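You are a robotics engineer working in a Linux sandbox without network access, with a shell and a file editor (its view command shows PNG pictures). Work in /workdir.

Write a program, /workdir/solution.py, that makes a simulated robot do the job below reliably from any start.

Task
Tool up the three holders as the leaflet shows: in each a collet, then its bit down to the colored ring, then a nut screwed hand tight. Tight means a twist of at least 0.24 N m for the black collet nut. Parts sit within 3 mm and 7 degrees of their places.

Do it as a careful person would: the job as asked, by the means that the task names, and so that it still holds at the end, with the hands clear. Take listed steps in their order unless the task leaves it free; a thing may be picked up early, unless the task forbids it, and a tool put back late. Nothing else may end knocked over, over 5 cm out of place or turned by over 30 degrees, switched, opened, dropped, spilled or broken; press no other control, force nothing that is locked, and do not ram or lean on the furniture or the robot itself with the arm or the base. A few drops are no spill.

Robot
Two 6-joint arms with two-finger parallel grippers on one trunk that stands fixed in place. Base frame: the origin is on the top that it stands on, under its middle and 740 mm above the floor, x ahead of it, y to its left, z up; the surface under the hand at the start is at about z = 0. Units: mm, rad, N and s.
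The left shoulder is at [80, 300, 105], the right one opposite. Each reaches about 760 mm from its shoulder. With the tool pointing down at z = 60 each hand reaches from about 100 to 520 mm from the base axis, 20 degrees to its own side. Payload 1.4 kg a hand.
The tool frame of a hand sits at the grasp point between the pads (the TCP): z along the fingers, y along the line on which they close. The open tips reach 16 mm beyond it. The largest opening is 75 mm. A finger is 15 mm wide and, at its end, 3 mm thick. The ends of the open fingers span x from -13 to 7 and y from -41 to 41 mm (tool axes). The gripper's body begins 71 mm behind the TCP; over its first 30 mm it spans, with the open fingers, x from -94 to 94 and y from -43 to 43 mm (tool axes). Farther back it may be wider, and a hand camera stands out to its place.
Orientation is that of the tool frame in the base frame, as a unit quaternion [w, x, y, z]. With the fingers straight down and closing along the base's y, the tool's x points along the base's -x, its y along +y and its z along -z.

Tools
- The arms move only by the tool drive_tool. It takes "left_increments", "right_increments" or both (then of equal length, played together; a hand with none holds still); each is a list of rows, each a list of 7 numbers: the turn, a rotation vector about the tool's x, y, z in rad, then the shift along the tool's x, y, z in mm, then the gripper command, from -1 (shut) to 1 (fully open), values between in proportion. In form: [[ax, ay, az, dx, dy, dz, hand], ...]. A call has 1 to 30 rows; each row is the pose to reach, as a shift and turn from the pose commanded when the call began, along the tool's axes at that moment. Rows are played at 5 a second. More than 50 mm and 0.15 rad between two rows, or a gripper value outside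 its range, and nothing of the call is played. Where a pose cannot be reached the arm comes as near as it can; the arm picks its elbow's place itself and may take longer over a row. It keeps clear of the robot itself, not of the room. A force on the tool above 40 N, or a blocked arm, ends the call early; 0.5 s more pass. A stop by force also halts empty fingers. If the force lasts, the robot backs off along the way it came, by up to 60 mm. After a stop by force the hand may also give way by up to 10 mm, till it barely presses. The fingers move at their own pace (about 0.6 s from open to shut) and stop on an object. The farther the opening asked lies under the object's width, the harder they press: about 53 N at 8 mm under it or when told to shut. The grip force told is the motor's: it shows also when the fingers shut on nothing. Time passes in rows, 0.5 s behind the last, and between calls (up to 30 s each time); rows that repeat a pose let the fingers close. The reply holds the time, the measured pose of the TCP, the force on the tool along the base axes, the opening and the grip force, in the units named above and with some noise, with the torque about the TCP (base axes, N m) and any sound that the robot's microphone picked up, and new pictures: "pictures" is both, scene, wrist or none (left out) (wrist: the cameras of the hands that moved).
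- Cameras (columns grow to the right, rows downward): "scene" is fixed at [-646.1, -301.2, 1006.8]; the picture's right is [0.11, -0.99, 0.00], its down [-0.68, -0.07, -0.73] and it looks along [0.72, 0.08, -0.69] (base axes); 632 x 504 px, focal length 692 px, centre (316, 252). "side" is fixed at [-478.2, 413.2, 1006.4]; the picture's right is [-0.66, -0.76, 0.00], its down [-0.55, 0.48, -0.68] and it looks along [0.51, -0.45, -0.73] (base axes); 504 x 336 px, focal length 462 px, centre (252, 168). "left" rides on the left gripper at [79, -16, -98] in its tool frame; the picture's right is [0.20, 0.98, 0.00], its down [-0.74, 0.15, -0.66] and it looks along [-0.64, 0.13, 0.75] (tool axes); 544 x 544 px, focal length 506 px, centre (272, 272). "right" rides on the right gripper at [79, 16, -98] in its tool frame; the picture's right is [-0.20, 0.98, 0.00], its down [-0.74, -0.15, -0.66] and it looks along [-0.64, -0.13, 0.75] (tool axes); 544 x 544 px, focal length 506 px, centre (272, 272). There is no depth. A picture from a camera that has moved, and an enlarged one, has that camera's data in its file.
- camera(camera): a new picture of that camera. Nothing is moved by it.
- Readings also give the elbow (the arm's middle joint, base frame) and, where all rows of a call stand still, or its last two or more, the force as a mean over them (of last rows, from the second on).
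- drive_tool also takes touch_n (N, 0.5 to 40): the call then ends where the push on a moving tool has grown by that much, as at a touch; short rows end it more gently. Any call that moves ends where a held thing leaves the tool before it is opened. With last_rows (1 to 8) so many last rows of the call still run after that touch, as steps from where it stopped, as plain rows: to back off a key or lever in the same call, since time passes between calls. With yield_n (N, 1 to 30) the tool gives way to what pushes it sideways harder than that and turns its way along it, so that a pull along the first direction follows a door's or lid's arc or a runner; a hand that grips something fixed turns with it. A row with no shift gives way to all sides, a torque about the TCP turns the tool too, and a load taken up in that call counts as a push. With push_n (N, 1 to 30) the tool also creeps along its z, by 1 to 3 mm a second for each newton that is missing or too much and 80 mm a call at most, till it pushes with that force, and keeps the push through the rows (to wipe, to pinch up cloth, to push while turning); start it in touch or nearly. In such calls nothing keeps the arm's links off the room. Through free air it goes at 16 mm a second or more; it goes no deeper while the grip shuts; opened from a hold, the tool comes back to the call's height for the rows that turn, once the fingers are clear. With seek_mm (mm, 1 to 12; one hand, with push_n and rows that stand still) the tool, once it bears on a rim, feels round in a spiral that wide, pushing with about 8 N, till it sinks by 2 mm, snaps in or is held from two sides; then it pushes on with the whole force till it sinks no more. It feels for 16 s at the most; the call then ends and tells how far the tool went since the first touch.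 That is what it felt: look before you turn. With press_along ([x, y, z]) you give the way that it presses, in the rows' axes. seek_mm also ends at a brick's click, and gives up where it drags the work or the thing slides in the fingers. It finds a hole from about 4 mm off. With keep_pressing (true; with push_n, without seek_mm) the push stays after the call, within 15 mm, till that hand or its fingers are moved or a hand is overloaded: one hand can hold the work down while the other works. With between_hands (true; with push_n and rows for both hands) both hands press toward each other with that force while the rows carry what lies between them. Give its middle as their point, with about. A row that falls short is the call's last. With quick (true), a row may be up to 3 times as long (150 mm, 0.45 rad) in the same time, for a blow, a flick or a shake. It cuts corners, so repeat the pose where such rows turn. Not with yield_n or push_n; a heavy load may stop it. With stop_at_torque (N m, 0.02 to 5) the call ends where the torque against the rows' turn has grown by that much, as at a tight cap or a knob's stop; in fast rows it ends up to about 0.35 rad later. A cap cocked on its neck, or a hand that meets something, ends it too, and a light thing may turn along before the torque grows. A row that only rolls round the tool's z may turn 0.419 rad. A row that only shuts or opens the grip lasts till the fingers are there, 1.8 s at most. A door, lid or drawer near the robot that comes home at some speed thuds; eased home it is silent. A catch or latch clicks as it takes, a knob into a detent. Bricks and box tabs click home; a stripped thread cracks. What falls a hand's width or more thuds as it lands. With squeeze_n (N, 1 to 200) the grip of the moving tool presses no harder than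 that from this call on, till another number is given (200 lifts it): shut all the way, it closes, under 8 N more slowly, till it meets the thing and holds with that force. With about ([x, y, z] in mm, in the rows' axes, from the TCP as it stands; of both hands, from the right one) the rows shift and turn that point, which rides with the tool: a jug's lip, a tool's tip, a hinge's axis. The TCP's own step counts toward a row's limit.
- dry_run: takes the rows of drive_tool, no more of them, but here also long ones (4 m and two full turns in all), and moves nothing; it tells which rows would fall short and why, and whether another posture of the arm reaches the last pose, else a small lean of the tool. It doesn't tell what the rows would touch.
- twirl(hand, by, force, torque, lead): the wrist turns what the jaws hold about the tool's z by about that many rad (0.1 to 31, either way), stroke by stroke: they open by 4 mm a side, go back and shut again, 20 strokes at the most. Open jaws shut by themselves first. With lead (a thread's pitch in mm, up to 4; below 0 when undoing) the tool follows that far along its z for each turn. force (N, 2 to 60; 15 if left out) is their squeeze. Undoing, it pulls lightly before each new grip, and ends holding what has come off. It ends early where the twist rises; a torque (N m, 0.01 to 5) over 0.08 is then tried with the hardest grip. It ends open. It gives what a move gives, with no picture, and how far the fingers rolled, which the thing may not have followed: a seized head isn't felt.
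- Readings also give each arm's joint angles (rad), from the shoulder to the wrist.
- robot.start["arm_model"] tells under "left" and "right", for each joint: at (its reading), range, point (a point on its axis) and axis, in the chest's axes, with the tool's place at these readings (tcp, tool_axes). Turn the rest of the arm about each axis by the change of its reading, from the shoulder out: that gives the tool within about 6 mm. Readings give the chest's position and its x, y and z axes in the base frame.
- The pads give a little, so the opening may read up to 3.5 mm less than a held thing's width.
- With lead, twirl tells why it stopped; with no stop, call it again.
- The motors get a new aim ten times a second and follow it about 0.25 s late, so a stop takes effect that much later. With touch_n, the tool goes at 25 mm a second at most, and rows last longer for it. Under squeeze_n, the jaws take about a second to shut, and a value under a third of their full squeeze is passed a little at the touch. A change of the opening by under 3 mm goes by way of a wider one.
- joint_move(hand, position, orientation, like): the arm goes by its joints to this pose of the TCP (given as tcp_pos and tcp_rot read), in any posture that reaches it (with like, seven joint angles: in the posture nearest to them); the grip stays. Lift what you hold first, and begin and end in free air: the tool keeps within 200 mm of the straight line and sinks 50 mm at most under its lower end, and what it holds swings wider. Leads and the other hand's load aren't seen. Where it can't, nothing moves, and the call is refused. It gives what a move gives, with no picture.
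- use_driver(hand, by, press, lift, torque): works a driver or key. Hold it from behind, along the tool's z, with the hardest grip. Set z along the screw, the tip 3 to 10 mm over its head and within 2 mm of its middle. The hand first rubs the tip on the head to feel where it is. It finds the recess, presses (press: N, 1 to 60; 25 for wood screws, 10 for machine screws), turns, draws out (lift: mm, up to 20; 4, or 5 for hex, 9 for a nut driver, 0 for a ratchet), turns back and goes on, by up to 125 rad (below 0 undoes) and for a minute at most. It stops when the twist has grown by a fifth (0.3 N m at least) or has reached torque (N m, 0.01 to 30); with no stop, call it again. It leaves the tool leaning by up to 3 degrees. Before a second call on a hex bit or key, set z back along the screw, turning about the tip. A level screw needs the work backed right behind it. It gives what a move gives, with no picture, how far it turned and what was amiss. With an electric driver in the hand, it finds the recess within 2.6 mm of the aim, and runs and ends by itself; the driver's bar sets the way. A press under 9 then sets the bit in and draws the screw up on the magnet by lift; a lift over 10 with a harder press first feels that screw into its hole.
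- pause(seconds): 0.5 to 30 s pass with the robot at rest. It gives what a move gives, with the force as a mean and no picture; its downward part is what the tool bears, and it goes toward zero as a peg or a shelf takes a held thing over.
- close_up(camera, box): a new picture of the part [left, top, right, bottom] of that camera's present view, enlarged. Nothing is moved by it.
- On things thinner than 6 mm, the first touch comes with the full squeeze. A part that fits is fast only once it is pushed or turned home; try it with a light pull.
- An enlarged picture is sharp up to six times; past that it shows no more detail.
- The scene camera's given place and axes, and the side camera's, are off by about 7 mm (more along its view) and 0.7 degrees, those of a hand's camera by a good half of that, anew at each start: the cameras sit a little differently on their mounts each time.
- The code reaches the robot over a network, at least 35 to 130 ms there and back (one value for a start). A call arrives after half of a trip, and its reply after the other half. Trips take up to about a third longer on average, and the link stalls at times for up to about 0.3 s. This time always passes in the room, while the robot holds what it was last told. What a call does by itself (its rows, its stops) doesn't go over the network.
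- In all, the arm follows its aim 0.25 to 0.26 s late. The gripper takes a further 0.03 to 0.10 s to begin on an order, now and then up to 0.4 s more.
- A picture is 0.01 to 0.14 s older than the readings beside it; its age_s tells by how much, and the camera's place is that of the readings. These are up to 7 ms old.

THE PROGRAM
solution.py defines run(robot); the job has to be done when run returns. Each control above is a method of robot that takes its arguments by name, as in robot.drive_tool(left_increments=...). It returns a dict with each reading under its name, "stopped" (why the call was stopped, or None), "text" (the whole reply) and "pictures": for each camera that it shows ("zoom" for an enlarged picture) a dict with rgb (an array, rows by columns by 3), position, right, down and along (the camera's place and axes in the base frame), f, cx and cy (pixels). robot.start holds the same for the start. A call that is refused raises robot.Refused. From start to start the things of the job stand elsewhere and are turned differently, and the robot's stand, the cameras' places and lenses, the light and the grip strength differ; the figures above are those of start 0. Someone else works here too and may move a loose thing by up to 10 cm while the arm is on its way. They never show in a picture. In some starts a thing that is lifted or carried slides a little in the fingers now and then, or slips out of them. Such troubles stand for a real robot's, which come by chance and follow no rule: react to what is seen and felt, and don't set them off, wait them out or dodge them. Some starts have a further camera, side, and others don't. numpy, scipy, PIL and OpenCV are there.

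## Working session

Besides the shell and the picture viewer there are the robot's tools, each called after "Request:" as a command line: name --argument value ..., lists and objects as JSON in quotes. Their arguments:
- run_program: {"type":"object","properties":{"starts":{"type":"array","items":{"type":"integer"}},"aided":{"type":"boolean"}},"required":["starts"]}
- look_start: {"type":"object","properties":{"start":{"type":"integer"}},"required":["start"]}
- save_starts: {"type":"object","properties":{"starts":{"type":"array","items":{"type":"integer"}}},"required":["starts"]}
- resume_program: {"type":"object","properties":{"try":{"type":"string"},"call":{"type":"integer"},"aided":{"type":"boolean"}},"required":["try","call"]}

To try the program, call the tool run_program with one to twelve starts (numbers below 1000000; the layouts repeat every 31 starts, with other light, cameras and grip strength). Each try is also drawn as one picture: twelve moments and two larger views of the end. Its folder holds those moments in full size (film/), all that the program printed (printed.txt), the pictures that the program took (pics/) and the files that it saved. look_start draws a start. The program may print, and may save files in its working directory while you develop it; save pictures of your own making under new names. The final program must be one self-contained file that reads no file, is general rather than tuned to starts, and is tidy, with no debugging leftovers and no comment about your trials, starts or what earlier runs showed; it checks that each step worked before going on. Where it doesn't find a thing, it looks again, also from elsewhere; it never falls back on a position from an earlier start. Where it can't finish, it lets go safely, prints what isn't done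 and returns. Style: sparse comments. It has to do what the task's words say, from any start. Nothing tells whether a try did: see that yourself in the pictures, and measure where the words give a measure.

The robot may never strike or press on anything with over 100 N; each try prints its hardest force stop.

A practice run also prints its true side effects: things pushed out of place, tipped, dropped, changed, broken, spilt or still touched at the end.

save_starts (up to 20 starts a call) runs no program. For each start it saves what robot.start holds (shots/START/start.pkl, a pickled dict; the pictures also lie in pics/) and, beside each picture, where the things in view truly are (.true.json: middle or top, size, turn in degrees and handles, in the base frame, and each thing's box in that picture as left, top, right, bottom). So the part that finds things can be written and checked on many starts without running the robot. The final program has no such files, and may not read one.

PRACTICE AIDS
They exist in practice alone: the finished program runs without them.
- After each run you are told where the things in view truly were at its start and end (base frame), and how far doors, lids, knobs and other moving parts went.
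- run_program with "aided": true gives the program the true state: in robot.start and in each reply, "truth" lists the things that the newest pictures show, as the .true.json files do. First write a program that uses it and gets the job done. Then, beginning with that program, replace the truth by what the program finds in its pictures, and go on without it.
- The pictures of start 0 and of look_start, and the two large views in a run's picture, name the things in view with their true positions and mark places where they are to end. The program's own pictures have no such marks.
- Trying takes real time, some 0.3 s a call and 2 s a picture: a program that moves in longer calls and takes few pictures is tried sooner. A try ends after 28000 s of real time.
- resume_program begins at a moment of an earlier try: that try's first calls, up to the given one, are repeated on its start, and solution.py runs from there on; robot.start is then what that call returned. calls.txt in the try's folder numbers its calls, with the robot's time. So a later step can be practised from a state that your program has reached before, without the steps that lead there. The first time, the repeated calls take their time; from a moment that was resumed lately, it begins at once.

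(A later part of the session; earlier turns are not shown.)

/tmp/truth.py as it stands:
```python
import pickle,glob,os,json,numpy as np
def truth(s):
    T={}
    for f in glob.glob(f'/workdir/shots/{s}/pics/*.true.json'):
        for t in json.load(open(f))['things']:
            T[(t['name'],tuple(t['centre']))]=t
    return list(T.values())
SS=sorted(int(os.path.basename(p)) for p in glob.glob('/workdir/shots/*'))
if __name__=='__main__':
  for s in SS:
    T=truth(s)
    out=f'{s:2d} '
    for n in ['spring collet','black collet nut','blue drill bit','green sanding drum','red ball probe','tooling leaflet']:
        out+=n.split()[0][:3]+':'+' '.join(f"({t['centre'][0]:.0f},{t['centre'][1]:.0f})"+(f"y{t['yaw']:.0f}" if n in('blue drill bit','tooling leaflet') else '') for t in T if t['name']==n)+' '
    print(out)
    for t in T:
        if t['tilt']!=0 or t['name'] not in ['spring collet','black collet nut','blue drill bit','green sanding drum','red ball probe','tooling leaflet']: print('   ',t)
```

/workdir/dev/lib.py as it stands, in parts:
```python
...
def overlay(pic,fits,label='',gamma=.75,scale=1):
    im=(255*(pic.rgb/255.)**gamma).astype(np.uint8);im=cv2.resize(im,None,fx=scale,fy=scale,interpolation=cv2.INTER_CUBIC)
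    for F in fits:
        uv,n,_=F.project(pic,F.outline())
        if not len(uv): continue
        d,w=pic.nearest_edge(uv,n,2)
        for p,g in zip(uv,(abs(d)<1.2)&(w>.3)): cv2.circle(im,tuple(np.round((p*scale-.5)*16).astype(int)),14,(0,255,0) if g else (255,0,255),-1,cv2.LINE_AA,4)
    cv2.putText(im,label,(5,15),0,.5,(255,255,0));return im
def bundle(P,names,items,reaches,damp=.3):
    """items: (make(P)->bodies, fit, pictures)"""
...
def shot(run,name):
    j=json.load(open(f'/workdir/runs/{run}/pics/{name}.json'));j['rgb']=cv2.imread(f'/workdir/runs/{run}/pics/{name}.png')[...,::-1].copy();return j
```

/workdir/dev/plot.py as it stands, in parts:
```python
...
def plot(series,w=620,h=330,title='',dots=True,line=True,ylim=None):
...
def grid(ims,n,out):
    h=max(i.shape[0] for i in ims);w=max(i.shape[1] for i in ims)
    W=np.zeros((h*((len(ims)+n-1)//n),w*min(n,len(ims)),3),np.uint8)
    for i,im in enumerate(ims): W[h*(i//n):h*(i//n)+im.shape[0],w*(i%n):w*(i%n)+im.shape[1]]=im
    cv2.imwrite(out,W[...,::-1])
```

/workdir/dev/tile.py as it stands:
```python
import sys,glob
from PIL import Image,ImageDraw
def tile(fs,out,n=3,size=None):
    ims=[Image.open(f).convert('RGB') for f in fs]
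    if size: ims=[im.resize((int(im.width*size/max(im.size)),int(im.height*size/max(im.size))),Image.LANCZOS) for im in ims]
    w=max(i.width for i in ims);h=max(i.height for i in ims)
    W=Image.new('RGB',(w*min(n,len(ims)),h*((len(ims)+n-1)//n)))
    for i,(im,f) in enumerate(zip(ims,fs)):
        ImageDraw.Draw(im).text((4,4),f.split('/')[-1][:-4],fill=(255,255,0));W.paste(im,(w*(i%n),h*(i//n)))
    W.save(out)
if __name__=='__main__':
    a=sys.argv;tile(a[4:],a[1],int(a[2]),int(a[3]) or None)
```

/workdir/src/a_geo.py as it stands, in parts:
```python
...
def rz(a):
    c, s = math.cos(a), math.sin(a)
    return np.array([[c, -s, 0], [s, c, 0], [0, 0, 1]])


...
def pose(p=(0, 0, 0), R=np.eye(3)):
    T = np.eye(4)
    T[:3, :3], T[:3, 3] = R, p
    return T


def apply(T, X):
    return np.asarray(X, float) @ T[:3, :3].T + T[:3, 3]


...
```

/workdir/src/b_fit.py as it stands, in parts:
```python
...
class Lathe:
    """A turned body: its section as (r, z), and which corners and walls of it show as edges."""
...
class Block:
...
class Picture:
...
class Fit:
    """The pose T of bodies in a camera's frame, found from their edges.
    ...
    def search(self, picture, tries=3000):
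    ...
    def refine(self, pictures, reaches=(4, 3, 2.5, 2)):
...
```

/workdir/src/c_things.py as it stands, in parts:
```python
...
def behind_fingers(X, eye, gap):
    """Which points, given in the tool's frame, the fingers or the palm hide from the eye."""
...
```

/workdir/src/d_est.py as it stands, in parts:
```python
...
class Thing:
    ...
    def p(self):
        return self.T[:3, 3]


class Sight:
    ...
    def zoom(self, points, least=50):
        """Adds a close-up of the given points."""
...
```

View /workdir/start0/pics/000_scene.png

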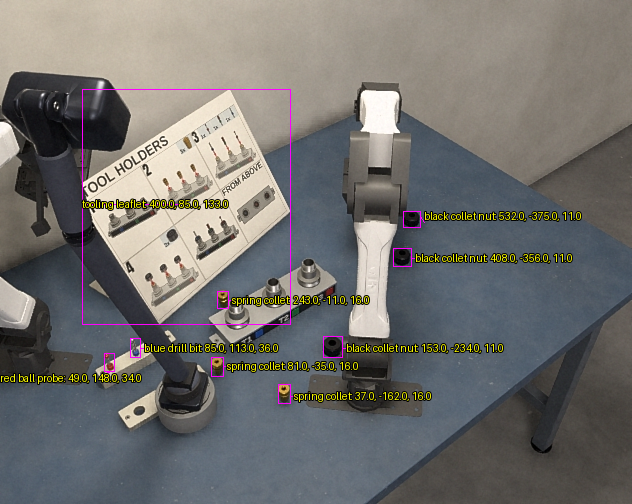

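```bash
cd /workdir && ls runs/010_start1 runs/010_start1/pics runs/005_start1/pics; cat runs/010_start1/printed.txt; python3 /tmp/truth.py
```

```text
runs/005_start1/pics:
000_left.json
000_left.png
000_right.json
000_right.png
000_scene.json
000_scene.png
000_side.json
000_side.png
001_zoom.json
001_zoom.png
002_zoom.json
002_zoom.png
003_zoom.json
003_zoom.png
004_zoom.json
004_zoom.png
005_zoom.json
005_zoom.png
006_zoom.json
006_zoom.png
008_right.json
008_right.png
008_scene.json
008_scene.png
009_right.json
009_right.png
009_scene.json
009_scene.png
010_right.json
010_right.png
010_scene.json
010_scene.png
011_right.json
011_right.png
011_scene.json
011_scene.png
012_right.json
012_right.png
012_scene.json
012_scene.png
013_right.json
013_right.png
013_scene.json
013_scene.png

runs/010_start1:
calls.txt
film
film.png
fit000_003.jpg
fit001_004.jpg
fit002_006.jpg
fit003_007.jpg
fit004_010.jpg
fit005_013.jpg
fit006_013.jpg
fit007_020.jpg
fit008_020.jpg
fit009_029.jpg
fit010_029.jpg
fit011_031.jpg
fit012_032.jpg
fit013_036.jpg
fit014_040.jpg
fit015_042.jpg
log.pkl
pics
printed.txt
solution.py

runs/010_start1/pics:
000_left.json
000_left.png
000_right.json
000_right.png
000_scene.json
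000_scene.png
000_side.json
000_side.png
003_right.json
003_right.png
004_right.json
004_right.png
007_right.json
007_right.png
008_right.json
008_right.png
012_right.json
012_right.png
013_right.json
013_right.png
015_right.json
015_right.png
016_zoom.json
016_zoom.png
023_right.json
023_right.png
024_zoom.json
024_zoom.png
026_right.json
026_right.png
033_right.json
033_right.png
034_right.json
034_right.png
035_zoom.json
035_zoom.png
038_right.json
038_right.png
039_right.json
039_right.png
044_right.json
044_right.png
048_right.json
048_right.png
049_zoom.json
049_zoom.png
050_right.json
050_right.png
051_zoom.json
051_zoom.png
[[ -0.2   -0.74  -0.64  75.61]
 [  0.98  -0.15  -0.13  18.63]
 [ -0.    -0.66   0.75 -91.22]
 [  0.     0.     0.     1.  ]] True
  !! 2 drive_tool None ["right joints allow a turn about the tool's z of: [2.094, -2.094]"]
  !! 3 drive_tool None ["right joints allow a turn about the tool's z of: [2.094, -2.094]"]
   fit#0 call 3 nb=4 score 0.86 n 1057 moved [ 2.79 10.91 -0.93] [-2.42 -0.28  3.15] |u| 1.8
  !! 4 drive_tool None ["right joints allow a turn about the tool's z of: [2.094, -2.094]"]
   fit#1 call 4 nb=4 score 0.87 n 771 moved [ 1.79 -0.7  -0.33] [-0.12  0.18  0.62] |u| 1.5
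[   6.83    8.29   10.46   31.52   24.97  -36.5    -0.19   -0.47    0.45   -0.19   -0.19   -0.92 8946.16 2125.12 -244.67   -3.81   -3.62    2.4     0.33    0.04   -0.96]
  !! 5 drive_tool None ["right joints allow a turn about the tool's z of: [2.269, -2.094]"]
  !! 6 drive_tool None ["right joints allow a turn about the tool's z of: [2.094, -2.269]"]
   fit#2 call 6 nb=1 score 0.72 n 238 moved [ 2.84  0.64 -2.79] [-0.58  0.2   0.12] |u| 1.3
look 70 call 6 t 9.9 tcp [129.93 -90.2  102.35] gap 50.0 F [0.  1.7 1.1] M [-0.03  0.04  0.04] cmd-q [ 2.1  -5.09 -4.71 -6.08  6.94 10.39]
  base [128.26 -86.51   1.  ]
  !! 7 drive_tool None ["right joints allow a turn about the tool's z of: [2.094, -2.269]"]
   fit#3 call 7 nb=1 score 0.82 n 239 moved [ 1.1  -0.67 -1.12] [-0.4  -0.14 -0.18] |u| 1.3
look 25 call 7 t 11.7 tcp [128.22 -90.9   60.23] gap 50.0 F [0.8 0.2 0.3] M [-0.02  0.07  0.03] cmd-q [ 6.74 -4.4  -2.67 -9.3   6.33  8.94]
  base [127.56 -86.3    0.06]
  !! 8 drive_tool None ["right joints allow a turn about the tool's z of: [2.094, -2.269]"]
True 1
  !! 9 drive_tool None ["right joints allow a turn about the tool's z of: [2.094, -2.269]"]
after glide [ 0.11 -0.67 -0.32]
True 0 [ 0.11 -0.67 -0.32]
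  !! 10 drive_tool None ["right joints allow a turn about the tool's z of: [2.094, -2.269]"]
gripped call 10 t 16.6 tcp [127.17 -88.29  35.41] gap 19.4 F [ 0.  -0.8  0. ] M [ 0.01  0.03 -0.01] cmd-q [ 0.59 -0.26 -0.35  0.49  1.82  1.47]
  moved [-0.11  0.01 -0.13]
   fit#4 call 10 nb=1 score 0.79 n 184 moved [ 0.05 -1.01 -0.53] [ 0.68 -0.02  0.01] |u| 1.0
   in hand [ 0.38  0.47 10.79] axis [-0.14  0.   -0.99] world [126.97 -87.2   24.66] [0.01 0.01 1.  ]
  !! 11 drive_tool None ["right joints allow a turn about the tool's z of: [2.094, -2.269]"]
     truth spring collet [131.0, -85.0, 114.0] 0 [98.0, 129.0] -121.0
     truth spring collet [414.0, -106.0, 16.0] 0 [0.0, 31.0] 51.0
     truth spring collet [380.0, 10.0, 16.0] 0 [0.0, 31.0] 4.0
     truth black collet nut [622.0, -486.0, 11.0] 0 [0.0, 21.0] -136.0
     truth black collet nut [422.0, -361.0, 11.0] 0 [0.0, 21.0] -4.0
     truth black collet nut [482.0, -562.0, 11.0] 0 [0.0, 21.0] -95.0
  !! 12 drive_tool None ["right joints allow a turn about the tool's z of: [2.094, -2.094]"]
  !! 13 close_up None ['3.09 times; it has an f, cx and cy of its own']
   fit#5 call 13 nb=1 score 0.76 n 335 moved [-0.13  0.09  1.78] [-1.73 -0.16 -0.24] |u| 1.9
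   in hand [-0.8   0.09 12.08] axis [-0.11  0.01 -0.99] world [ 359.52 -159.57  121.87] [-0.03  0.    1.  ]
   fit#6 call 13 nb=4 score 0.86 n 923 moved [ 1.54 -0.34 -0.53] [0.05 0.2  0.01] |u| 1.4
     truth spring collet [361.0, -160.0, 115.0] 1 [99.0, 130.0] -168.0
     truth spring collet [414.0, -106.0, 16.0] 0 [0.0, 31.0] 51.0
     truth spring collet [380.0, 10.0, 16.0] 0 [0.0, 31.0] 4.0
     truth black collet nut [622.0, -486.0, 11.0] 0 [0.0, 21.0] -136.0
     truth black collet nut [422.0, -361.0, 11.0] 0 [0.0, 21.0] -4.0
     truth black collet nut [482.0, -562.0, 11.0] 0 [0.0, 21.0] -95.0
base [ 356.56 -158.22    0.09]
  !! 14 drive_tool None ["right joints allow a turn about the tool's z of: [2.094, -2.094]"]
  !! 15 drive_tool None ["right joints allow a turn about the tool's z of: [2.094, -2.094]"]
  !! 16 drive_tool None ["right joints allow a turn about the tool's z of: [2.094, -2.094]"]
  !! 17 drive_tool None ["right joints allow a turn about the tool's z of: [2.094, -2.094]"]
  !! 18 drive_tool None ["right joints allow a turn about the tool's z of: [2.094, -2.094]"]
True 4 [ 0.33 -0.45 77.71]
  !! 19 drive_tool None ["right joints allow a turn about the tool's z of: [2.094, -2.094]"]
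  !! 20 close_up None ['3.40 times; it has an f, cx and cy of its own']
   fit#7 call 20 nb=1 score 0.73 n 356 moved [-0.02  0.    0.05] [ 0.13 -0.13 -0.13] |u| 0.2
   in hand [-0.83  0.06 12.11] axis [-0.11  0.02 -0.99] world [ 357.   -158.92  102.68] [0. 0. 1.]
   fit#8 call 20 nb=4 score 0.84 n 886 moved [-0.67  0.07 -0.01] [-0.06 -0.02  0.18] |u| 0.8
     truth spring collet [358.0, -158.0, 96.0] 1 [80.0, 111.0] -168.0
     truth spring collet [414.0, -106.0, 16.0] 0 [0.0, 31.0] 51.0
     truth spring collet [380.0, 10.0, 16.0] 0 [0.0, 31.0] 4.0
     truth black collet nut [622.0, -486.0, 11.0] 0 [0.0, 21.0] -136.0
     truth black collet nut [422.0, -361.0, 11.0] 0 [0.0, 21.0] -4.0
     truth black collet nut [482.0, -562.0, 11.0] 0 [0.0, 21.0] -95.0
base [ 357.3  -159.5     0.02]
  !! 21 drive_tool None ["right joints allow a turn about the tool's z of: [2.094, -2.094]"]
True 1 [-0.14 -0.02 77.67]
  !! 22 drive_tool None ["right joints allow a turn about the tool's z of: [2.094, -2.094]"]
  !! 23 drive_tool None ["right joints allow a turn about the tool's z of: [2.094, -2.094]"]
down -8 call 23 t 31.5 tcp [ 354.27 -160.97  102.07] gap 19.4 F [ 0.1  0.2 -1.1] M [-0.03  0.04  0.  ] cmd-q [-2.08 -3.63 -1.17 -3.58 -2.82 -0.64]
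[-1.4  -0.53 -9.31]
  !! 24 drive_tool None ["right joints allow a turn about the tool's z of: [2.094, -2.094]"]
down -17 call 24 t 32.8 tcp [ 354.95 -160.95   94.17] gap 19.4 F [-1.2 -0.5 -1.2] M [-0.03 -0.01 -0.03] cmd-q [-1.24 -0.54 -0.25 -2.   -2.67  0.2 ]
[ -0.54  -0.42 -17.2 ]
  !! 25 drive_tool None ["right joints allow a turn about the tool's z of: [2.094, -2.094]"]
down -21 call 25 t 34.3 tcp [ 354.85 -160.58   93.66] gap 19.4 F [0.6 0.  1.4] M [-0.07  0.06  0.  ] cmd-q [ -2.24  -0.04  13.02 -16.27  -2.86  -1.12]
[ -0.65  -0.06 -17.71]
  !! 26 drive_tool None ["right joints allow a turn about the tool's z of: [2.094, -2.094]"]
down -26 call 26 t 35.8 tcp [ 354.67 -160.66   91.68] gap 19.4 F [4.  1.3 6.3] M [-0.12  0.09  0.01] cmd-q [ -2.17   2.04  22.46 -27.9   -2.85  -0.99]
[ -0.84  -0.14 -19.69]
  !! 27 drive_tool None ["right joints allow a turn about the tool's z of: [2.094, -2.094]"]
     truth spring collet [357.0, -159.0, 73.0] 0 [57.0, 88.0] -168.0
     truth spring collet [414.0, -106.0, 16.0] 0 [0.0, 31.0] 51.0
     truth spring collet [380.0, 10.0, 16.0] 0 [0.0, 31.0] 4.0
     truth black collet nut [622.0, -486.0, 11.0] 0 [0.0, 21.0] -136.0
     truth black collet nut [422.0, -361.0, 11.0] 0 [0.0, 21.0] -4.0
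     truth black collet nut [482.0, -562.0, 11.0] 0 [0.0, 21.0] -95.0
  !! 28 drive_tool None ["right joints allow a turn about the tool's z of: [2.094, -2.094]"]
     truth spring collet [357.0, -159.0, 73.0] 0 [57.0, 88.0] -168.0
     truth spring collet [414.0, -106.0, 16.0] 0 [0.0, 31.0] 51.0
     truth spring collet [380.0, 10.0, 16.0] 0 [0.0, 31.0] 4.0
     truth black collet nut [622.0, -486.0, 11.0] 0 [0.0, 21.0] -136.0
     truth black collet nut [422.0, -361.0, 11.0] 0 [0.0, 21.0] -4.0
     truth black collet nut [482.0, -562.0, 11.0] 0 [0.0, 21.0] -95.0
  !! 29 close_up None ['4.53 times; it has an f, cx and cy of its own']
   fit#9 call 29 nb=4 score 0.77 n 1013 moved [ 0.65 -0.3  -0.28] [0.04 0.09 0.06] |u| 0.7
   fit#10 call 29 nb=1 score 0.65 n 478 moved [ 0.35  2.01 -4.54] [-0.18  0.07  0.07] |u| 2.5
seated [-86.16  -1.41  56.6 ] [-0. -0.  1.] [-86.16  -1.52  87.6 ]
  !! 30 drive_tool None ["right joints allow a turn about the tool's z of: [2.269, -1.92]"]
  !! 31 drive_tool None ["right joints allow a turn about the tool's z of: [1.92, -2.269]"]
   fit#11 call 31 nb=6 score 0.95 n 441 moved [-1.29 -0.6   2.55] [-0.26 -0.04  0.46] |u| 2.1
look 85 call 31 t 42.3 tcp [256.5    8.58 128.64] gap 36.4 F [-2.  -1.9 -1.6] M [0.06 0.03 0.07] cmd-q [-6.99 -6.56  0.22  3.24 10.93  7.97]
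  base [262.35   7.16  25.35]
  !! 32 drive_tool None ["right joints allow a turn about the tool's z of: [1.92, -2.269]"]
   fit#12 call 32 nb=6 score 0.94 n 469 moved [ 0.6  -0.96  0.68] [-0.37  0.31  0.21] |u| 1.8
look 45 call 32 t 44.0 tcp [258.09   5.8   89.03] gap 36.4 F [0.3 0.9 0.7] M [-0.04  0.02  0.  ] cmd-q [ -4.36  -3.61   4.57 -12.23   7.81  -0.84]
  base [261.76   7.27  25.49]
  !! 33 drive_tool None ["right joints allow a turn about the tool's z of: [1.92, -2.269]"]
True 1
  !! 34 drive_tool None ["right joints allow a turn about the tool's z of: [1.92, -2.269]"]
after glide [-1.09 -0.45  1.59]
  !! 35 drive_tool None ["right joints allow a turn about the tool's z of: [1.92, -2.269]"]
True 1 [-0.23 -0.4  -0.82]
  !! 36 drive_tool None ["right joints allow a turn about the tool's z of: [1.92, -2.269]"]
gripped call 36 t 50.0 tcp [260.45   5.7   42.87] gap 10.4 F [-0.1  0.9  0.3] M [ 0.01  0.03 -0.04] cmd-q [-0.15 -0.14 -0.19 -0.13  0.59 -0.09]
  moved [-0.18 -0.   -0.09]
   fit#13 call 36 nb=1 score 0.58 n 96 moved [-0.1  -0.17 -0.09] [-0.04 -0.07 -0.09] |u| 0.2
   in hand [-0.17 -0.17 12.59] axis [-0.13 -0.   -0.99] world [261.69   7.08  30.42] [-0.  0.  1.]
  !! 37 drive_tool None ["right joints allow a turn about the tool's z of: [1.92, -2.269]"]
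lift call 37 t 51.9 tcp [260.11   5.91  51.44] gap 10.4 F [-0.4  0.6 -0.4] M [0.02 0.01 0.03] cmd-q [-0.59 -8.28 -2.59  4.73  1.22 -0.39]
  !! 38 drive_tool None ["right joints allow a turn about the tool's z of: [1.92, -2.269]"]
lift call 38 t 53.9 tcp [260.2    5.77  70.76] gap 10.4 F [-0.8  0.6 -1.5] M [ 0.04 -0.03 -0.01] cmd-q [  0.3  -14.4   -3.37   5.14   0.01   0.  ]
  !! 39 drive_tool None ["right joints allow a turn about the tool's z of: [1.92, -2.269]"]
     truth blue drill bit [262.0, 7.0, 123.0] 1 [88.0, 157.0] -45.0
  !! 40 close_up None ['2.26 times; it has an f, cx and cy of its own']
   fit#14 call 40 nb=1 score 0.82 n 194 moved [-0.01  0.36 -1.15] [-1.53 -0.12 -0.18] |u| 1.4
   in hand [ 0.97 -0.07 16.44] axis [-0.11  0.01 -0.99] world [261.43   6.88 112.85] [-0.01 -0.    1.  ]
  !! 41 drive_tool None ["right joints allow a turn about the tool's z of: [2.094, -2.094]"]
  !! 42 close_up None ['3.18 times; it has an f, cx and cy of its own']
   fit#15 call 42 nb=1 score 0.87 n 161 moved [-0.    0.03 -0.05] [-0.22  0.09  0.09] |u| 0.2
   in hand [ 0.98 -0.07 16.38] axis [-0.1   0.01 -0.99] world [ 358.48 -161.22  126.25] [-0.    0.01  1.  ]
     truth blue drill bit [360.0, -163.0, 138.0] 2 [103.0, 172.0] -76.0
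calls 42 time 58.3
 0 spr:(81,-35) (37,-162) (243,-11) bla:(532,-375) (408,-356) (153,-234) blu:(85,113)y-45 gre:(120,78) red:(49,148) too:(400,85)y-29 
 1 spr:(130,-86) (414,-106) (380,10) bla:(622,-486) (422,-361) (482,-562) blu:(262,7)y-45 gre:(297,-28) red:(226,42) too:(629,-22)y-42 
 3 spr:(198,-218) (395,-46) (339,61) bla:(274,-210) (512,-142) (607,-213) blu:(226,42)y-45 gre:(262,7) red:(191,78) too:(650,-29)y-51 
 5 spr:(91,-141) (178,-256) bla:(455,-316) (607,-252) (575,-512) blu: gre: red:(120,78) too:(270,-11)y-141 
    {'name': 'tooling leaflet', 'centre': [270.0, -11.0, 180.0], 'size': [420.0, 193.0, 265.0], 'yaw': -141.0, 'tilt': 18, 'foot_top_z': [0.0, 359.0], 'box': [0, 0, 278, 289]}
 6 spr:(71,36) (300,-124) (370,-31) bla:(538,-288) (293,-233) (543,-479) blu:(226,113)y-45 gre:(262,78) red:(191,148) too:(480,169)y-59 
    {'name': 'spring collet', 'centre': [370.0, -31.0, 16.0], 'size': [21.0, 20.0, 31.0], 'yaw': 28.0, 'tilt': 1, 'foot_top_z': [0.0, 32.0]}
 7 spr:(113,-1) (591,-173) (410,30) bla:(375,-240) (622,-409) (465,-379) blu:(297,42)y-45 gre:(332,7) red:(262,78) too:(586,93)y-48 
 8 spr:(325,123) (563,-103) (269,215) bla:(324,-221) (762,-541) (634,-260) blu:(297,42)y-45 gre:(332,7) red:(262,78) too:(626,52)y-51 
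 9 spr:(130,139) (310,-163) (226,-180) bla:(280,-257) (624,-270) (594,-180) blu:(262,78)y-45 gre:(297,42) red:(226,113) too:(544,124)y-39 
10 spr:(55,72) (251,-170) (303,66) bla:(522,-236) (373,-380) (439,-325) blu:(191,78)y-45 gre:(226,42) red:(156,113) too:(612,-20)y-37 
11 spr:(179,134) (229,-92) (298,39) bla:(337,-339) (624,-365) (567,-225) blu:(226,42)y-45 gre:(262,7) red:(191,78) too:(634,-44)y-37 
12 spr:(64,69) (283,260) (252,141) bla:(398,-80) (557,-75) (758,-110) blu:(230,90)y0 gre:(280,90) red:(180,90) too:(554,256)y18 
13 spr:(349,44) (262,-202) (228,-227) bla:(422,-14) (387,-395) (553,-491) blu:(191,78)y-45 gre:(226,42) red:(156,113) too:(525,94)y-43 
14 spr:(164,-58) (267,-234) (355,65) bla:(384,-338) (634,-284) (647,-194) blu:(226,113)y-45 gre:(262,78) red:(191,148) too:(526,138)y-56 
15 spr:(166,97) (399,75) (414,-29) bla:(405,-241) (375,-324) (487,-479) blu:(297,42)y-45 gre:(332,7) red:(262,78) too:(685,-79)y-37 
16 spr:(224,-81) (373,145) (255,171) bla:(507,119) (505,-68) (679,-13) blu:(230,90)y0 gre:(280,90) red:(180,90) too:(528,348)y0 
17 spr:(308,79) (199,165) (428,-151) bla:(374,-122) (381,-357) (505,-411) blu:(156,42)y-45 gre:(191,7) red:(120,78) too:(566,-51)y-38 
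18 spr:(414,21) (278,-211) (452,-25) bla:(723,-485) (327,-185) (490,-371) blu:(262,78)y-45 gre:(297,42) red:(226,113) too:(587,95)y-51 
19 spr:(19,124) (261,81) (430,-119) bla:(653,-495) (551,-186) (502,-358) blu:(191,78)y-45 gre:(226,42) red:(156,113) too:(613,-19)y-38 
20 spr:(311,-144) (240,-218) (-1,118) bla:(564,-255) (461,8) (371,-250) blu:(226,113)y-45 gre:(262,78) red:(191,148) too:(562,136)y-48 
21 spr:(192,-86) (166,-40) (259,233) bla:(439,-453) (540,-145) (599,-202) blu:(226,113)y-45 gre:(262,78) red:(191,148) too:(632,37)y-41 
22 spr:(284,-36) (290,61) (82,124) bla:(373,-112) (442,-441) (559,-450) blu:(191,7)y-45 gre:(226,-28) red:(156,42) too:(569,-57)y-38 
23 spr:(273,206) (164,-100) (201,-70) bla:(417,-419) (559,-93) (256,-224) blu:(226,113)y-45 gre:(262,78) red:(191,148) too:(571,100)y-44 
24 spr:(312,-214) (243,-123) (335,-58) bla:(598,-322) (505,-75) (526,-535) blu:(297,42)y-45 gre:(332,7) red:(262,78) too:(642,35)y-44 
25 spr:(300,0) (231,-169) (62,168) bla:(542,-448) (422,-341) (668,-329) blu:(191,78)y-45 gre:(226,42) red:(156,113) too:(571,52)y-39 
26 spr:(296,-29) (406,-90) (318,-75) bla:(510,-305) (601,-400) (512,-482) blu:(191,7)y-45 gre:(226,-28) red:(156,42) too:(559,-32)y-40 
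27 spr:(256,212) (179,52) (336,-293) bla:(652,-407) (774,-319) (414,-408) blu:(297,42)y-45 gre:(332,7) red:(262,78) too:(665,-12)y-32 
28 spr:(248,-309) (115,75) (273,183) bla:(490,-341) (600,-521) (650,-388) blu:(226,42)y-45 gre:(262,7) red:(191,78) too:(556,-77)y-55 
29 spr:(278,-25) (152,-191) (204,-148) bla:(676,-486) (317,-480) (486,-342) blu:(156,42)y-45 gre:(191,7) red:(120,78) too:(566,-83)y-53 
    {'name': 'spring collet', 'centre': [204.0, -148.0, 16.0], 'size': [21.0, 20.0, 31.0], 'yaw': 69.0, 'tilt': 1, 'foot_top_z': [0.0, 31.0]}
30 spr:(181,-36) (154,-222) (263,-44) bla:(241,-245) (454,-315) (502,-389) blu:(156,42)y-45 gre:(191,7) red:(120,78) too:(495,7)y-34 
31 spr:(81,-35) (37,-162) (243,-11) bla:(532,-375) (408,-356) (153,-234) blu:(85,113)y-45 gre:(120,78) red:(49,148) too:(400,85)y-29 
32 spr:(130,-86) (414,-106) (380,10) bla:(622,-486) (422,-361) (482,-562) blu:(262,7)y-45 gre:(297,-28) red:(226,42) too:(629,-22)y-42 
33 spr:(494,-66) (456,24) (306,-197) bla:(299,-260) (553,-151) (550,-392) blu:(262,78)y-45 gre:(297,42) red:(226,113) too:(653,36)y-49 
35 spr:(114,125) (242,-94) (132,-126) bla:(423,-287) (555,-216) (433,-443) blu:(226,113)y-45 gre:(262,78) red:(191,148) too:(546,67)y-38 
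36 spr:(91,-141) (178,-256) bla:(455,-316) (607,-252) (575,-512) blu: gre:(190,8) red:(120,78) too:(270,-11)y-141 
    {'name': 'green sanding drum', 'centre': [190.0, 8.0, 33.0], 'size': [12.0, 12.0, 62.0], 'yaw': -38.0, 'tilt': 1, 'foot_top_z': [2.0, 64.0]}
    {'name': 'tooling leaflet', 'centre': [270.0, -11.0, 180.0], 'size': [420.0, 193.0, 265.0], 'yaw': -141.0, 'tilt': 18, 'foot_top_z': [0.0, 359.0], 'box': [0, 0, 252, 266]}
64 spr:(494,-66) (456,24) (306,-197) bla:(299,-260) (553,-151) (550,-392) blu:(262,78)y-45 gre:(297,42) red:(226,113) too:(650,39)y-49 
66 spr:(114,125) (242,-94) (132,-126) bla:(423,-287) (555,-216) (433,-443) blu:(226,113)y-45 gre:(262,78) red: too:(546,67)y-38 
67 spr:(91,-141) (178,-256) (268,38) bla:(455,-316) (607,-252) (575,-512) blu:(155,42)y-43 gre:(190,8) red:(120,78) too:(270,-11)y-141 
    {'name': 'green sanding drum', 'centre': [190.0, 8.0, 33.0], 'size': [12.0, 12.0, 62.0], 'yaw': -38.0, 'tilt': 1, 'foot_top_z': [2.0, 64.0]}
    {'name': 'tooling leaflet', 'centre': [270.0, -11.0, 180.0], 'size': [420.0, 193.0, 265.0], 'yaw': -141.0, 'tilt': 18, 'foot_top_z': [0.0, 359.0], 'box': [0, 0, 275, 293]}
```

```bash
cd /workdir && python3 dev/tile.py v/a.png 3 540 runs/005_start1/pics/00[1-6]_zoom.png; python3 dev/tile.py v/b.png 3 544 runs/010_start1/pics/024_zoom.png runs/010_start1/pics/035_zoom.png runs/010_start1/pics/051_zoom.png
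```

```text
(no output)
```

View /workdir/v/a.png

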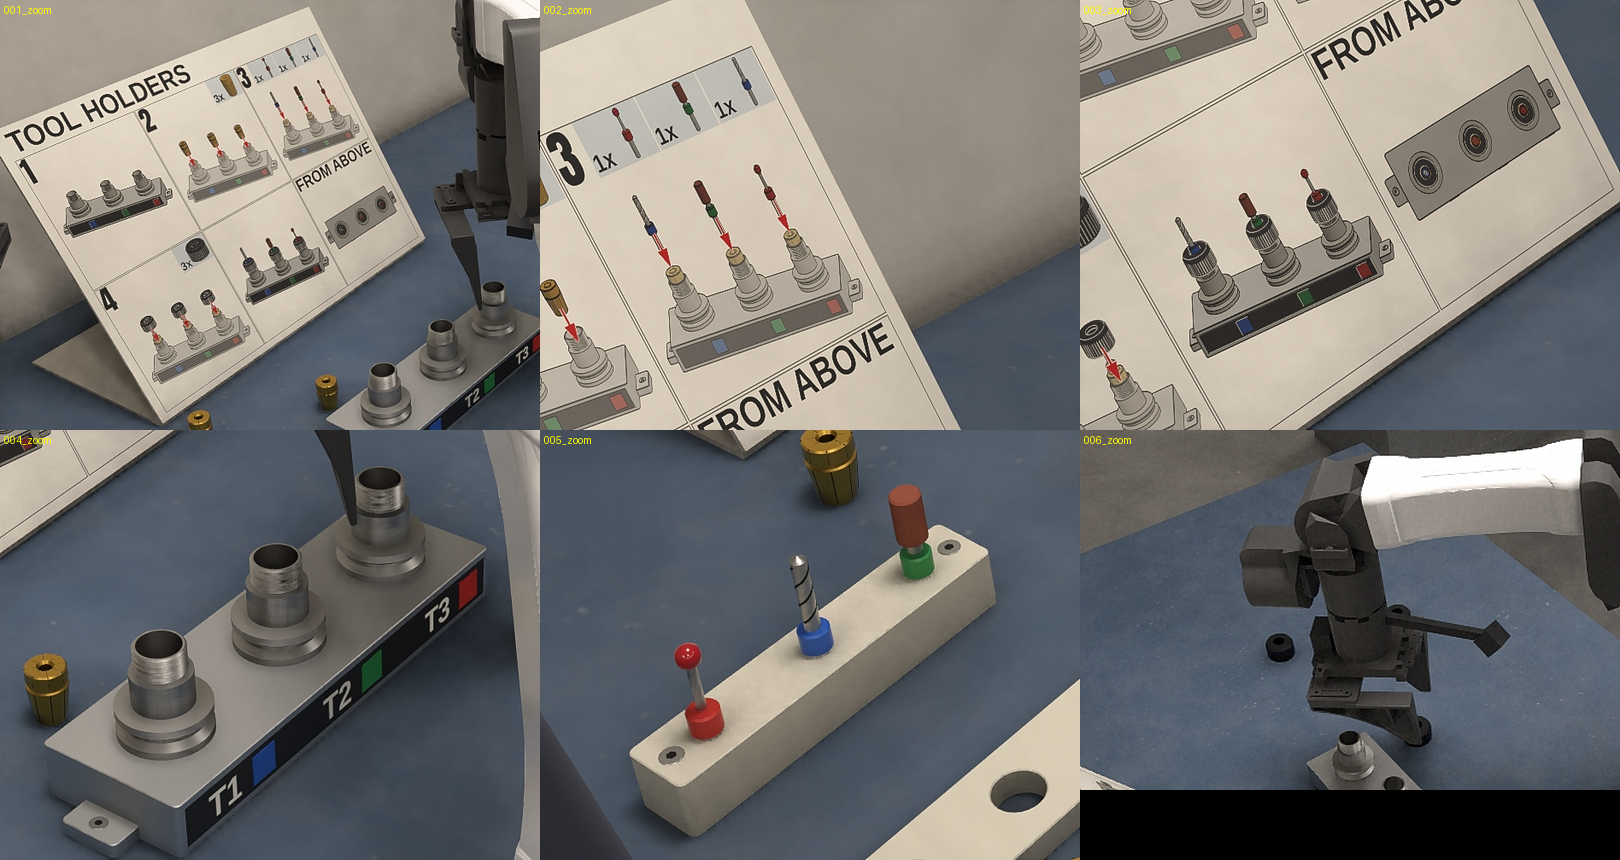

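View /workdir/v/b.png

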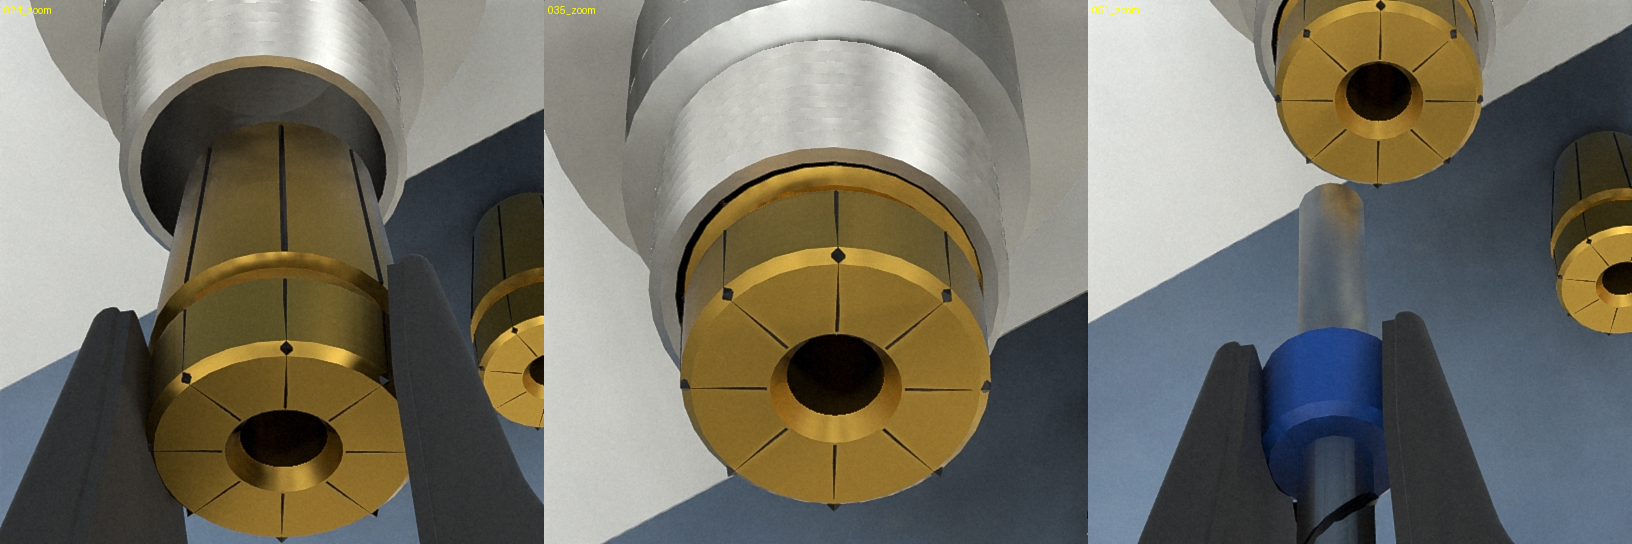

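```bash
cd /workdir && ls runs/009_start1/pics | grep zoom.png | tr '\n' ' '; python3 - <<'E'
import glob
fs=sorted(glob.glob('/workdir/runs/009_start1/pics/*zoom.png'))
import sys; sys.path.insert(0,'/workdir/dev')
from tile import tile
tile([fs[i] for i in (9,10,11,12,5,8)],'/workdir/v/a.png',3,544)
E
```

```text
003_zoom.png 005_zoom.png 008_zoom.png 010_zoom.png 013_zoom.png 015_zoom.png 018_zoom.png 020_zoom.png 023_zoom.png 025_zoom.png 027_zoom.png 030_zoom.png 032_zoom.png 034_zoom.png 037_zoom.png 039_zoom.png 042_zoom.png 044_zoom.png 046_zoom.png 057_zoom.png 060_zoom.png 061_zoom.png 063_zoom.png 064_zoom.png 066_zoom.png 067_zoom.png 069_zoom.png 070_zoom.png 072_zoom.png 073_zoom.png 
```

View /workdir/v/a.png

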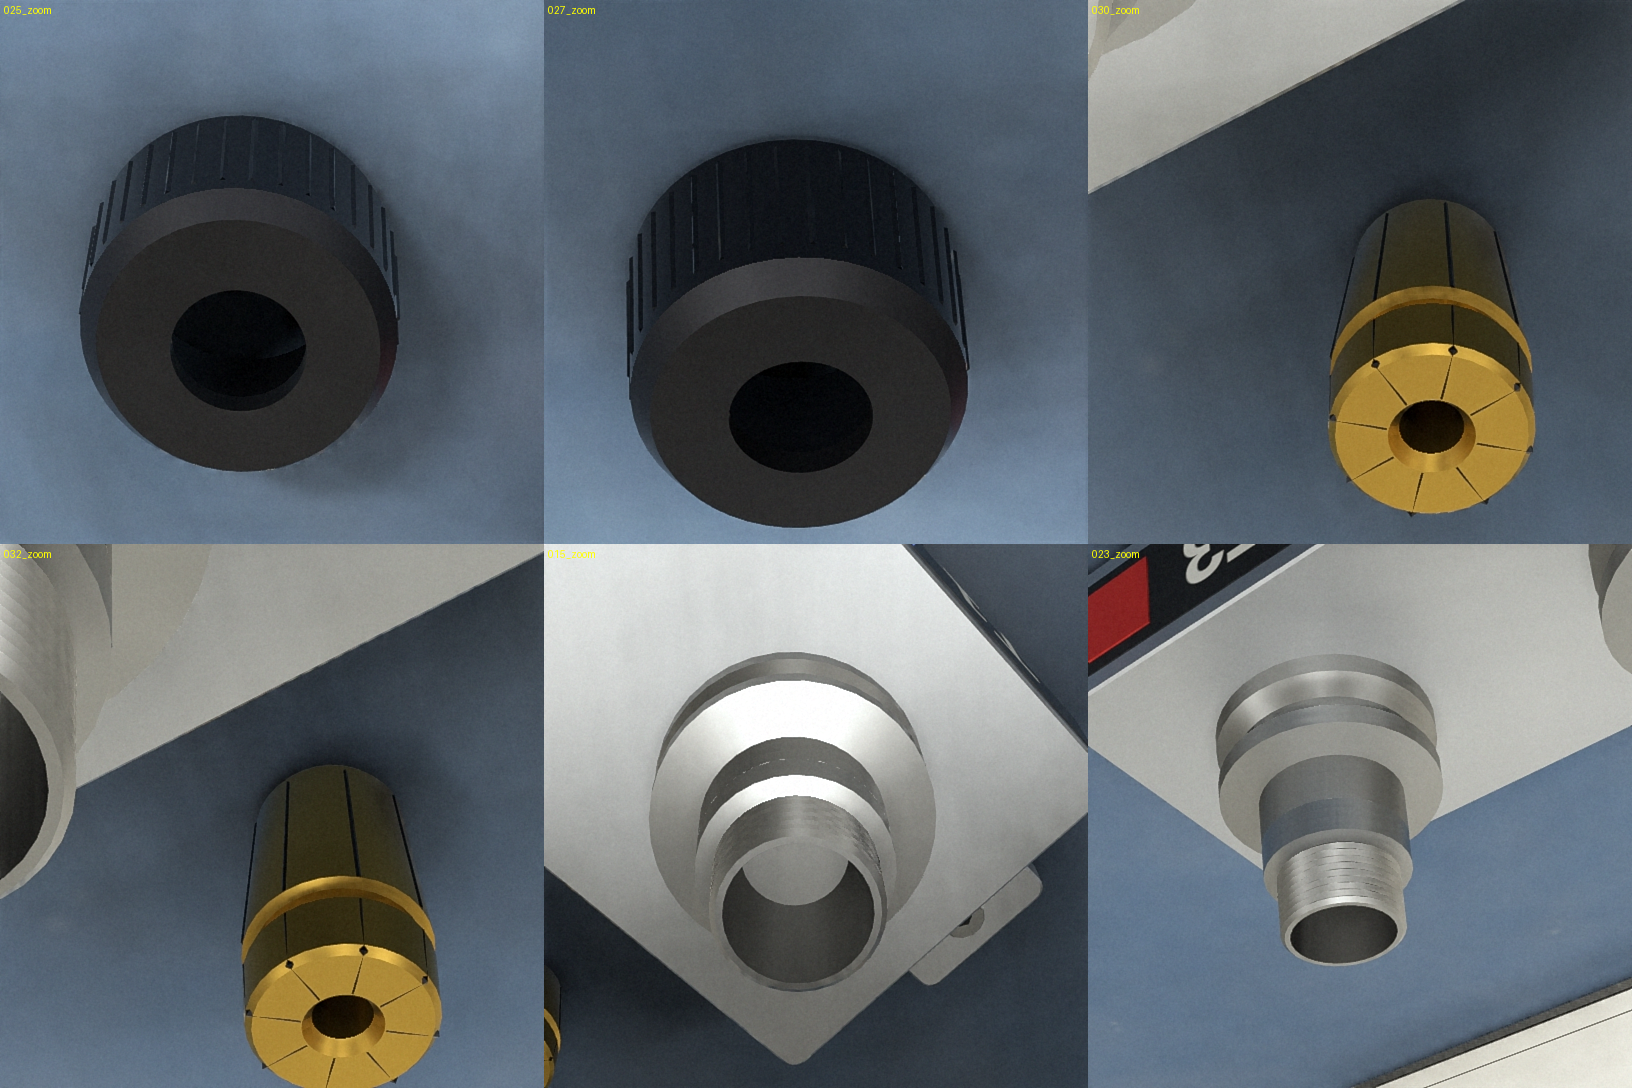

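```bash
cd /workdir && cat > dev/t5.py <<'E'
from lib import *
def mk(P): return lambda *k:tuple(P[x] if isinstance(x,str) else x for x in k)
def holder(P,at):
    g=mk(P)
    return Lathe([g(0,'H'),g('rf','H2'),g('rf','z1'),(19.5,34.6),g('rf','z2'),g('rf','z3'),g('rb','z3'),g('rb','z4'),g('rt0','z4'),g('rt','z5'),g('rt2','z6'),g('rm','z6'),(7.5,50),(0,50)],[1,2,4,5,6,7,8,10,11],[6,8],at)
def rack(P): return [Block(P['L'],P['W'],P['H'])]+[holder(P,(x,0,0)) for x in(-85,0,85)]
def col(P,at=(0,0,0)):
    g=mk(P)
    return Lathe([g('c0',0),g('c1','cz1'),(8.4,P['cz1']+1),g(8.4,'cz2'),g('c2','cz2'),g('c2','cz3'),g('c3',31),g('c4',31),g('c5','cz5'),(3,0)],[0,1,4,5,6,7,8],[0,4],at)
def collet(P): return [col(P)]
def seated(P): return rack(P)+[col(P,(-85,0,P['seat']))]
def nut(P):
    g=mk(P)
    return [Lathe([g('n0',0),g('n1','nz2'),g('n2',21),g('n3',21),g('n3',18),(12.5,18),(12.5,0)],[0,1,2,3],[0])]
P=dict(L=250.,W=80.,H=25.9,H2=26.4,rf=23.,z1=30.4,z2=38.4,z3=42.45,rb=15.,z4=60.5,rt0=12.,rt=12.4,rt2=11.8,z5=73.6,rm=10.57,z6=74.4,seat=57.,
 c0=7.4,c1=10.,cz1=21.,c2=10.05,cz2=24.,cz3=30.1,c3=9.3,c4=4.2,c5=3.1,cz5=29.5,n0=16.9,n1=16.9,nz2=18.,n2=15.,n3=7.2)
V=[]
for l in pickle.load(open('/workdir/runs/009_start1/log.pkl','rb')):
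    S=l['r'].get('pictures',{})
    if l['tag']=='look': V.append(dict(pics=[Picture(S['right'])],r=l['r']))
    elif l['tag']=='finger': break
    elif 'zoom' in S: V[-1]['pics'].append(Picture(S['zoom']))
MT=np.array([[-0.2,-0.74,-0.64,75.61],[0.98,-0.15,-0.13,18.63],[0,-0.66,0.75,-91.22],[0,0,0,1]])
def cover(gap): return lambda Y: behind_fingers(apply(MT,Y),MT[:3,3],gap)
_,old=pickle.load(open('/tmp/t3.pkl','rb')) if os.path.exists('/tmp/t3.pkl') else (0,None)
items=[];tags=[]
for (k,name),T in old:
    if name=='stand': continue
    make={'rack':rack,'c1':collet,'n1':nut}[name]
    F=Fit(make(P),T,(0,0,15) if name!='rack' else (0,0,60),np.diag([2,2,3,.02,.02,.02]),cover(75)).refine(V[k]['pics'],(4,3,2))
    items.append((make,F,V[k]['pics']));tags.append((k,name))
RT=pose((417.1,-219.2,0),rz(-math.pi/4))
for a,b,gap in(('034_right','035_zoom',34),('050_right','051_zoom',10.4)):
    pics=[Picture(shot('010_start1',n)) for n in(a,b)]
    F=Fit(rack(P),inv(pics[0].pose)@RT,(-85,0,60),np.diag([11,11,8,.035,.035,.035]),cover(gap)).search(pics[0],20000).refine(pics[:1])
    F=Fit(rack(P),F.T,(-85,0,60),np.diag([2,2,3,.02,.02,.02]),cover(gap)).refine(pics[:1]).refine(pics,(6,4,3,2))
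    print(F.score);F.bodies=seated(P);items.append((seated,F,pics));tags.append((a,'seated'))
plot.grid([overlay(p[1],[F],str(t)) for t,(_,F,p) in zip(tags,items) if t[1]=='seated' or t in[(12,'c1')]],3,'/workdir/v/b.png')
bundle(P,[k for k in P],items,[8,8,6,6,5,4,4,3,3,2,2],damp=1)
plot.grid([overlay(p[1],[F],str(t)) for t,(_,F,p) in zip(tags,items) if t[1]=='seated' or t in[(8,'rack'),(10,'n1'),(11,'c1'),(12,'c1')]],3,'/workdir/v/a.png')
E
cd dev && time python3 t5.py
```

```text
0.73279864
0.752915
8 0.713 0.53 0.42
8 0.731 0.54 0.394
6 0.758 0.57 0.277
6 0.76 0.58 0.216
5 0.772 0.6 0.147
4 0.79 0.6 0.224
4 0.799 0.61 0.366
3 0.814 0.66 0.271
3 0.815 0.7 0.233
2 0.825 0.72 0.124
2 0.825 0.73 0.086
{'L': (249.96, 0.04), 'W': (80.12, 0.01), 'H': (25.95, 0.05), 'H2': (26.49, 0.05), 'rf': (22.97, 0.0), 'z1': (30.43, 0.05), 'z2': (38.48, 0.05), 'z3': (42.51, 0.05), 'rb': (14.95, 0.0), 'z4': (60.5, 0.05), 'rt0': (11.98, 0.01), 'rt': (12.67, 0.03), 'rt2': (11.68, 0.0), 'z5': (73.59, 0.5), 'rm': (10.57, 0.0), 'z6': (74.51, 0.05), 'seat': (54.24, 0.05), 'c0': (7.72, 0.02), 'c1': (10.25, 0.01), 'cz1': (20.32, 0.02), 'c2': (10.27, 0.0), 'cz2': (23.37, 0.02), 'cz3': (30.07, 0.01), 'c3': (9.58, 0.01), 'c4': (4.33, 0.0), 'c5': (3.22, 0.01), 'cz5': (29.37, 0.01), 'n0': (17.17, 0.04), 'n1': (17.48, 0.03), 'nz2': (17.93, 0.02), 'n2': (15.48, 0.03), 'n3': (7.42, 0.02)}
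[0.81 0.81 0.82 0.79 0.85 0.91 0.85 0.8  0.78 0.85 0.88 0.84 0.73 0.89 0.79 0.83]
real	0m12.866s
user	0m19.053s
sys	0m0.327s
```

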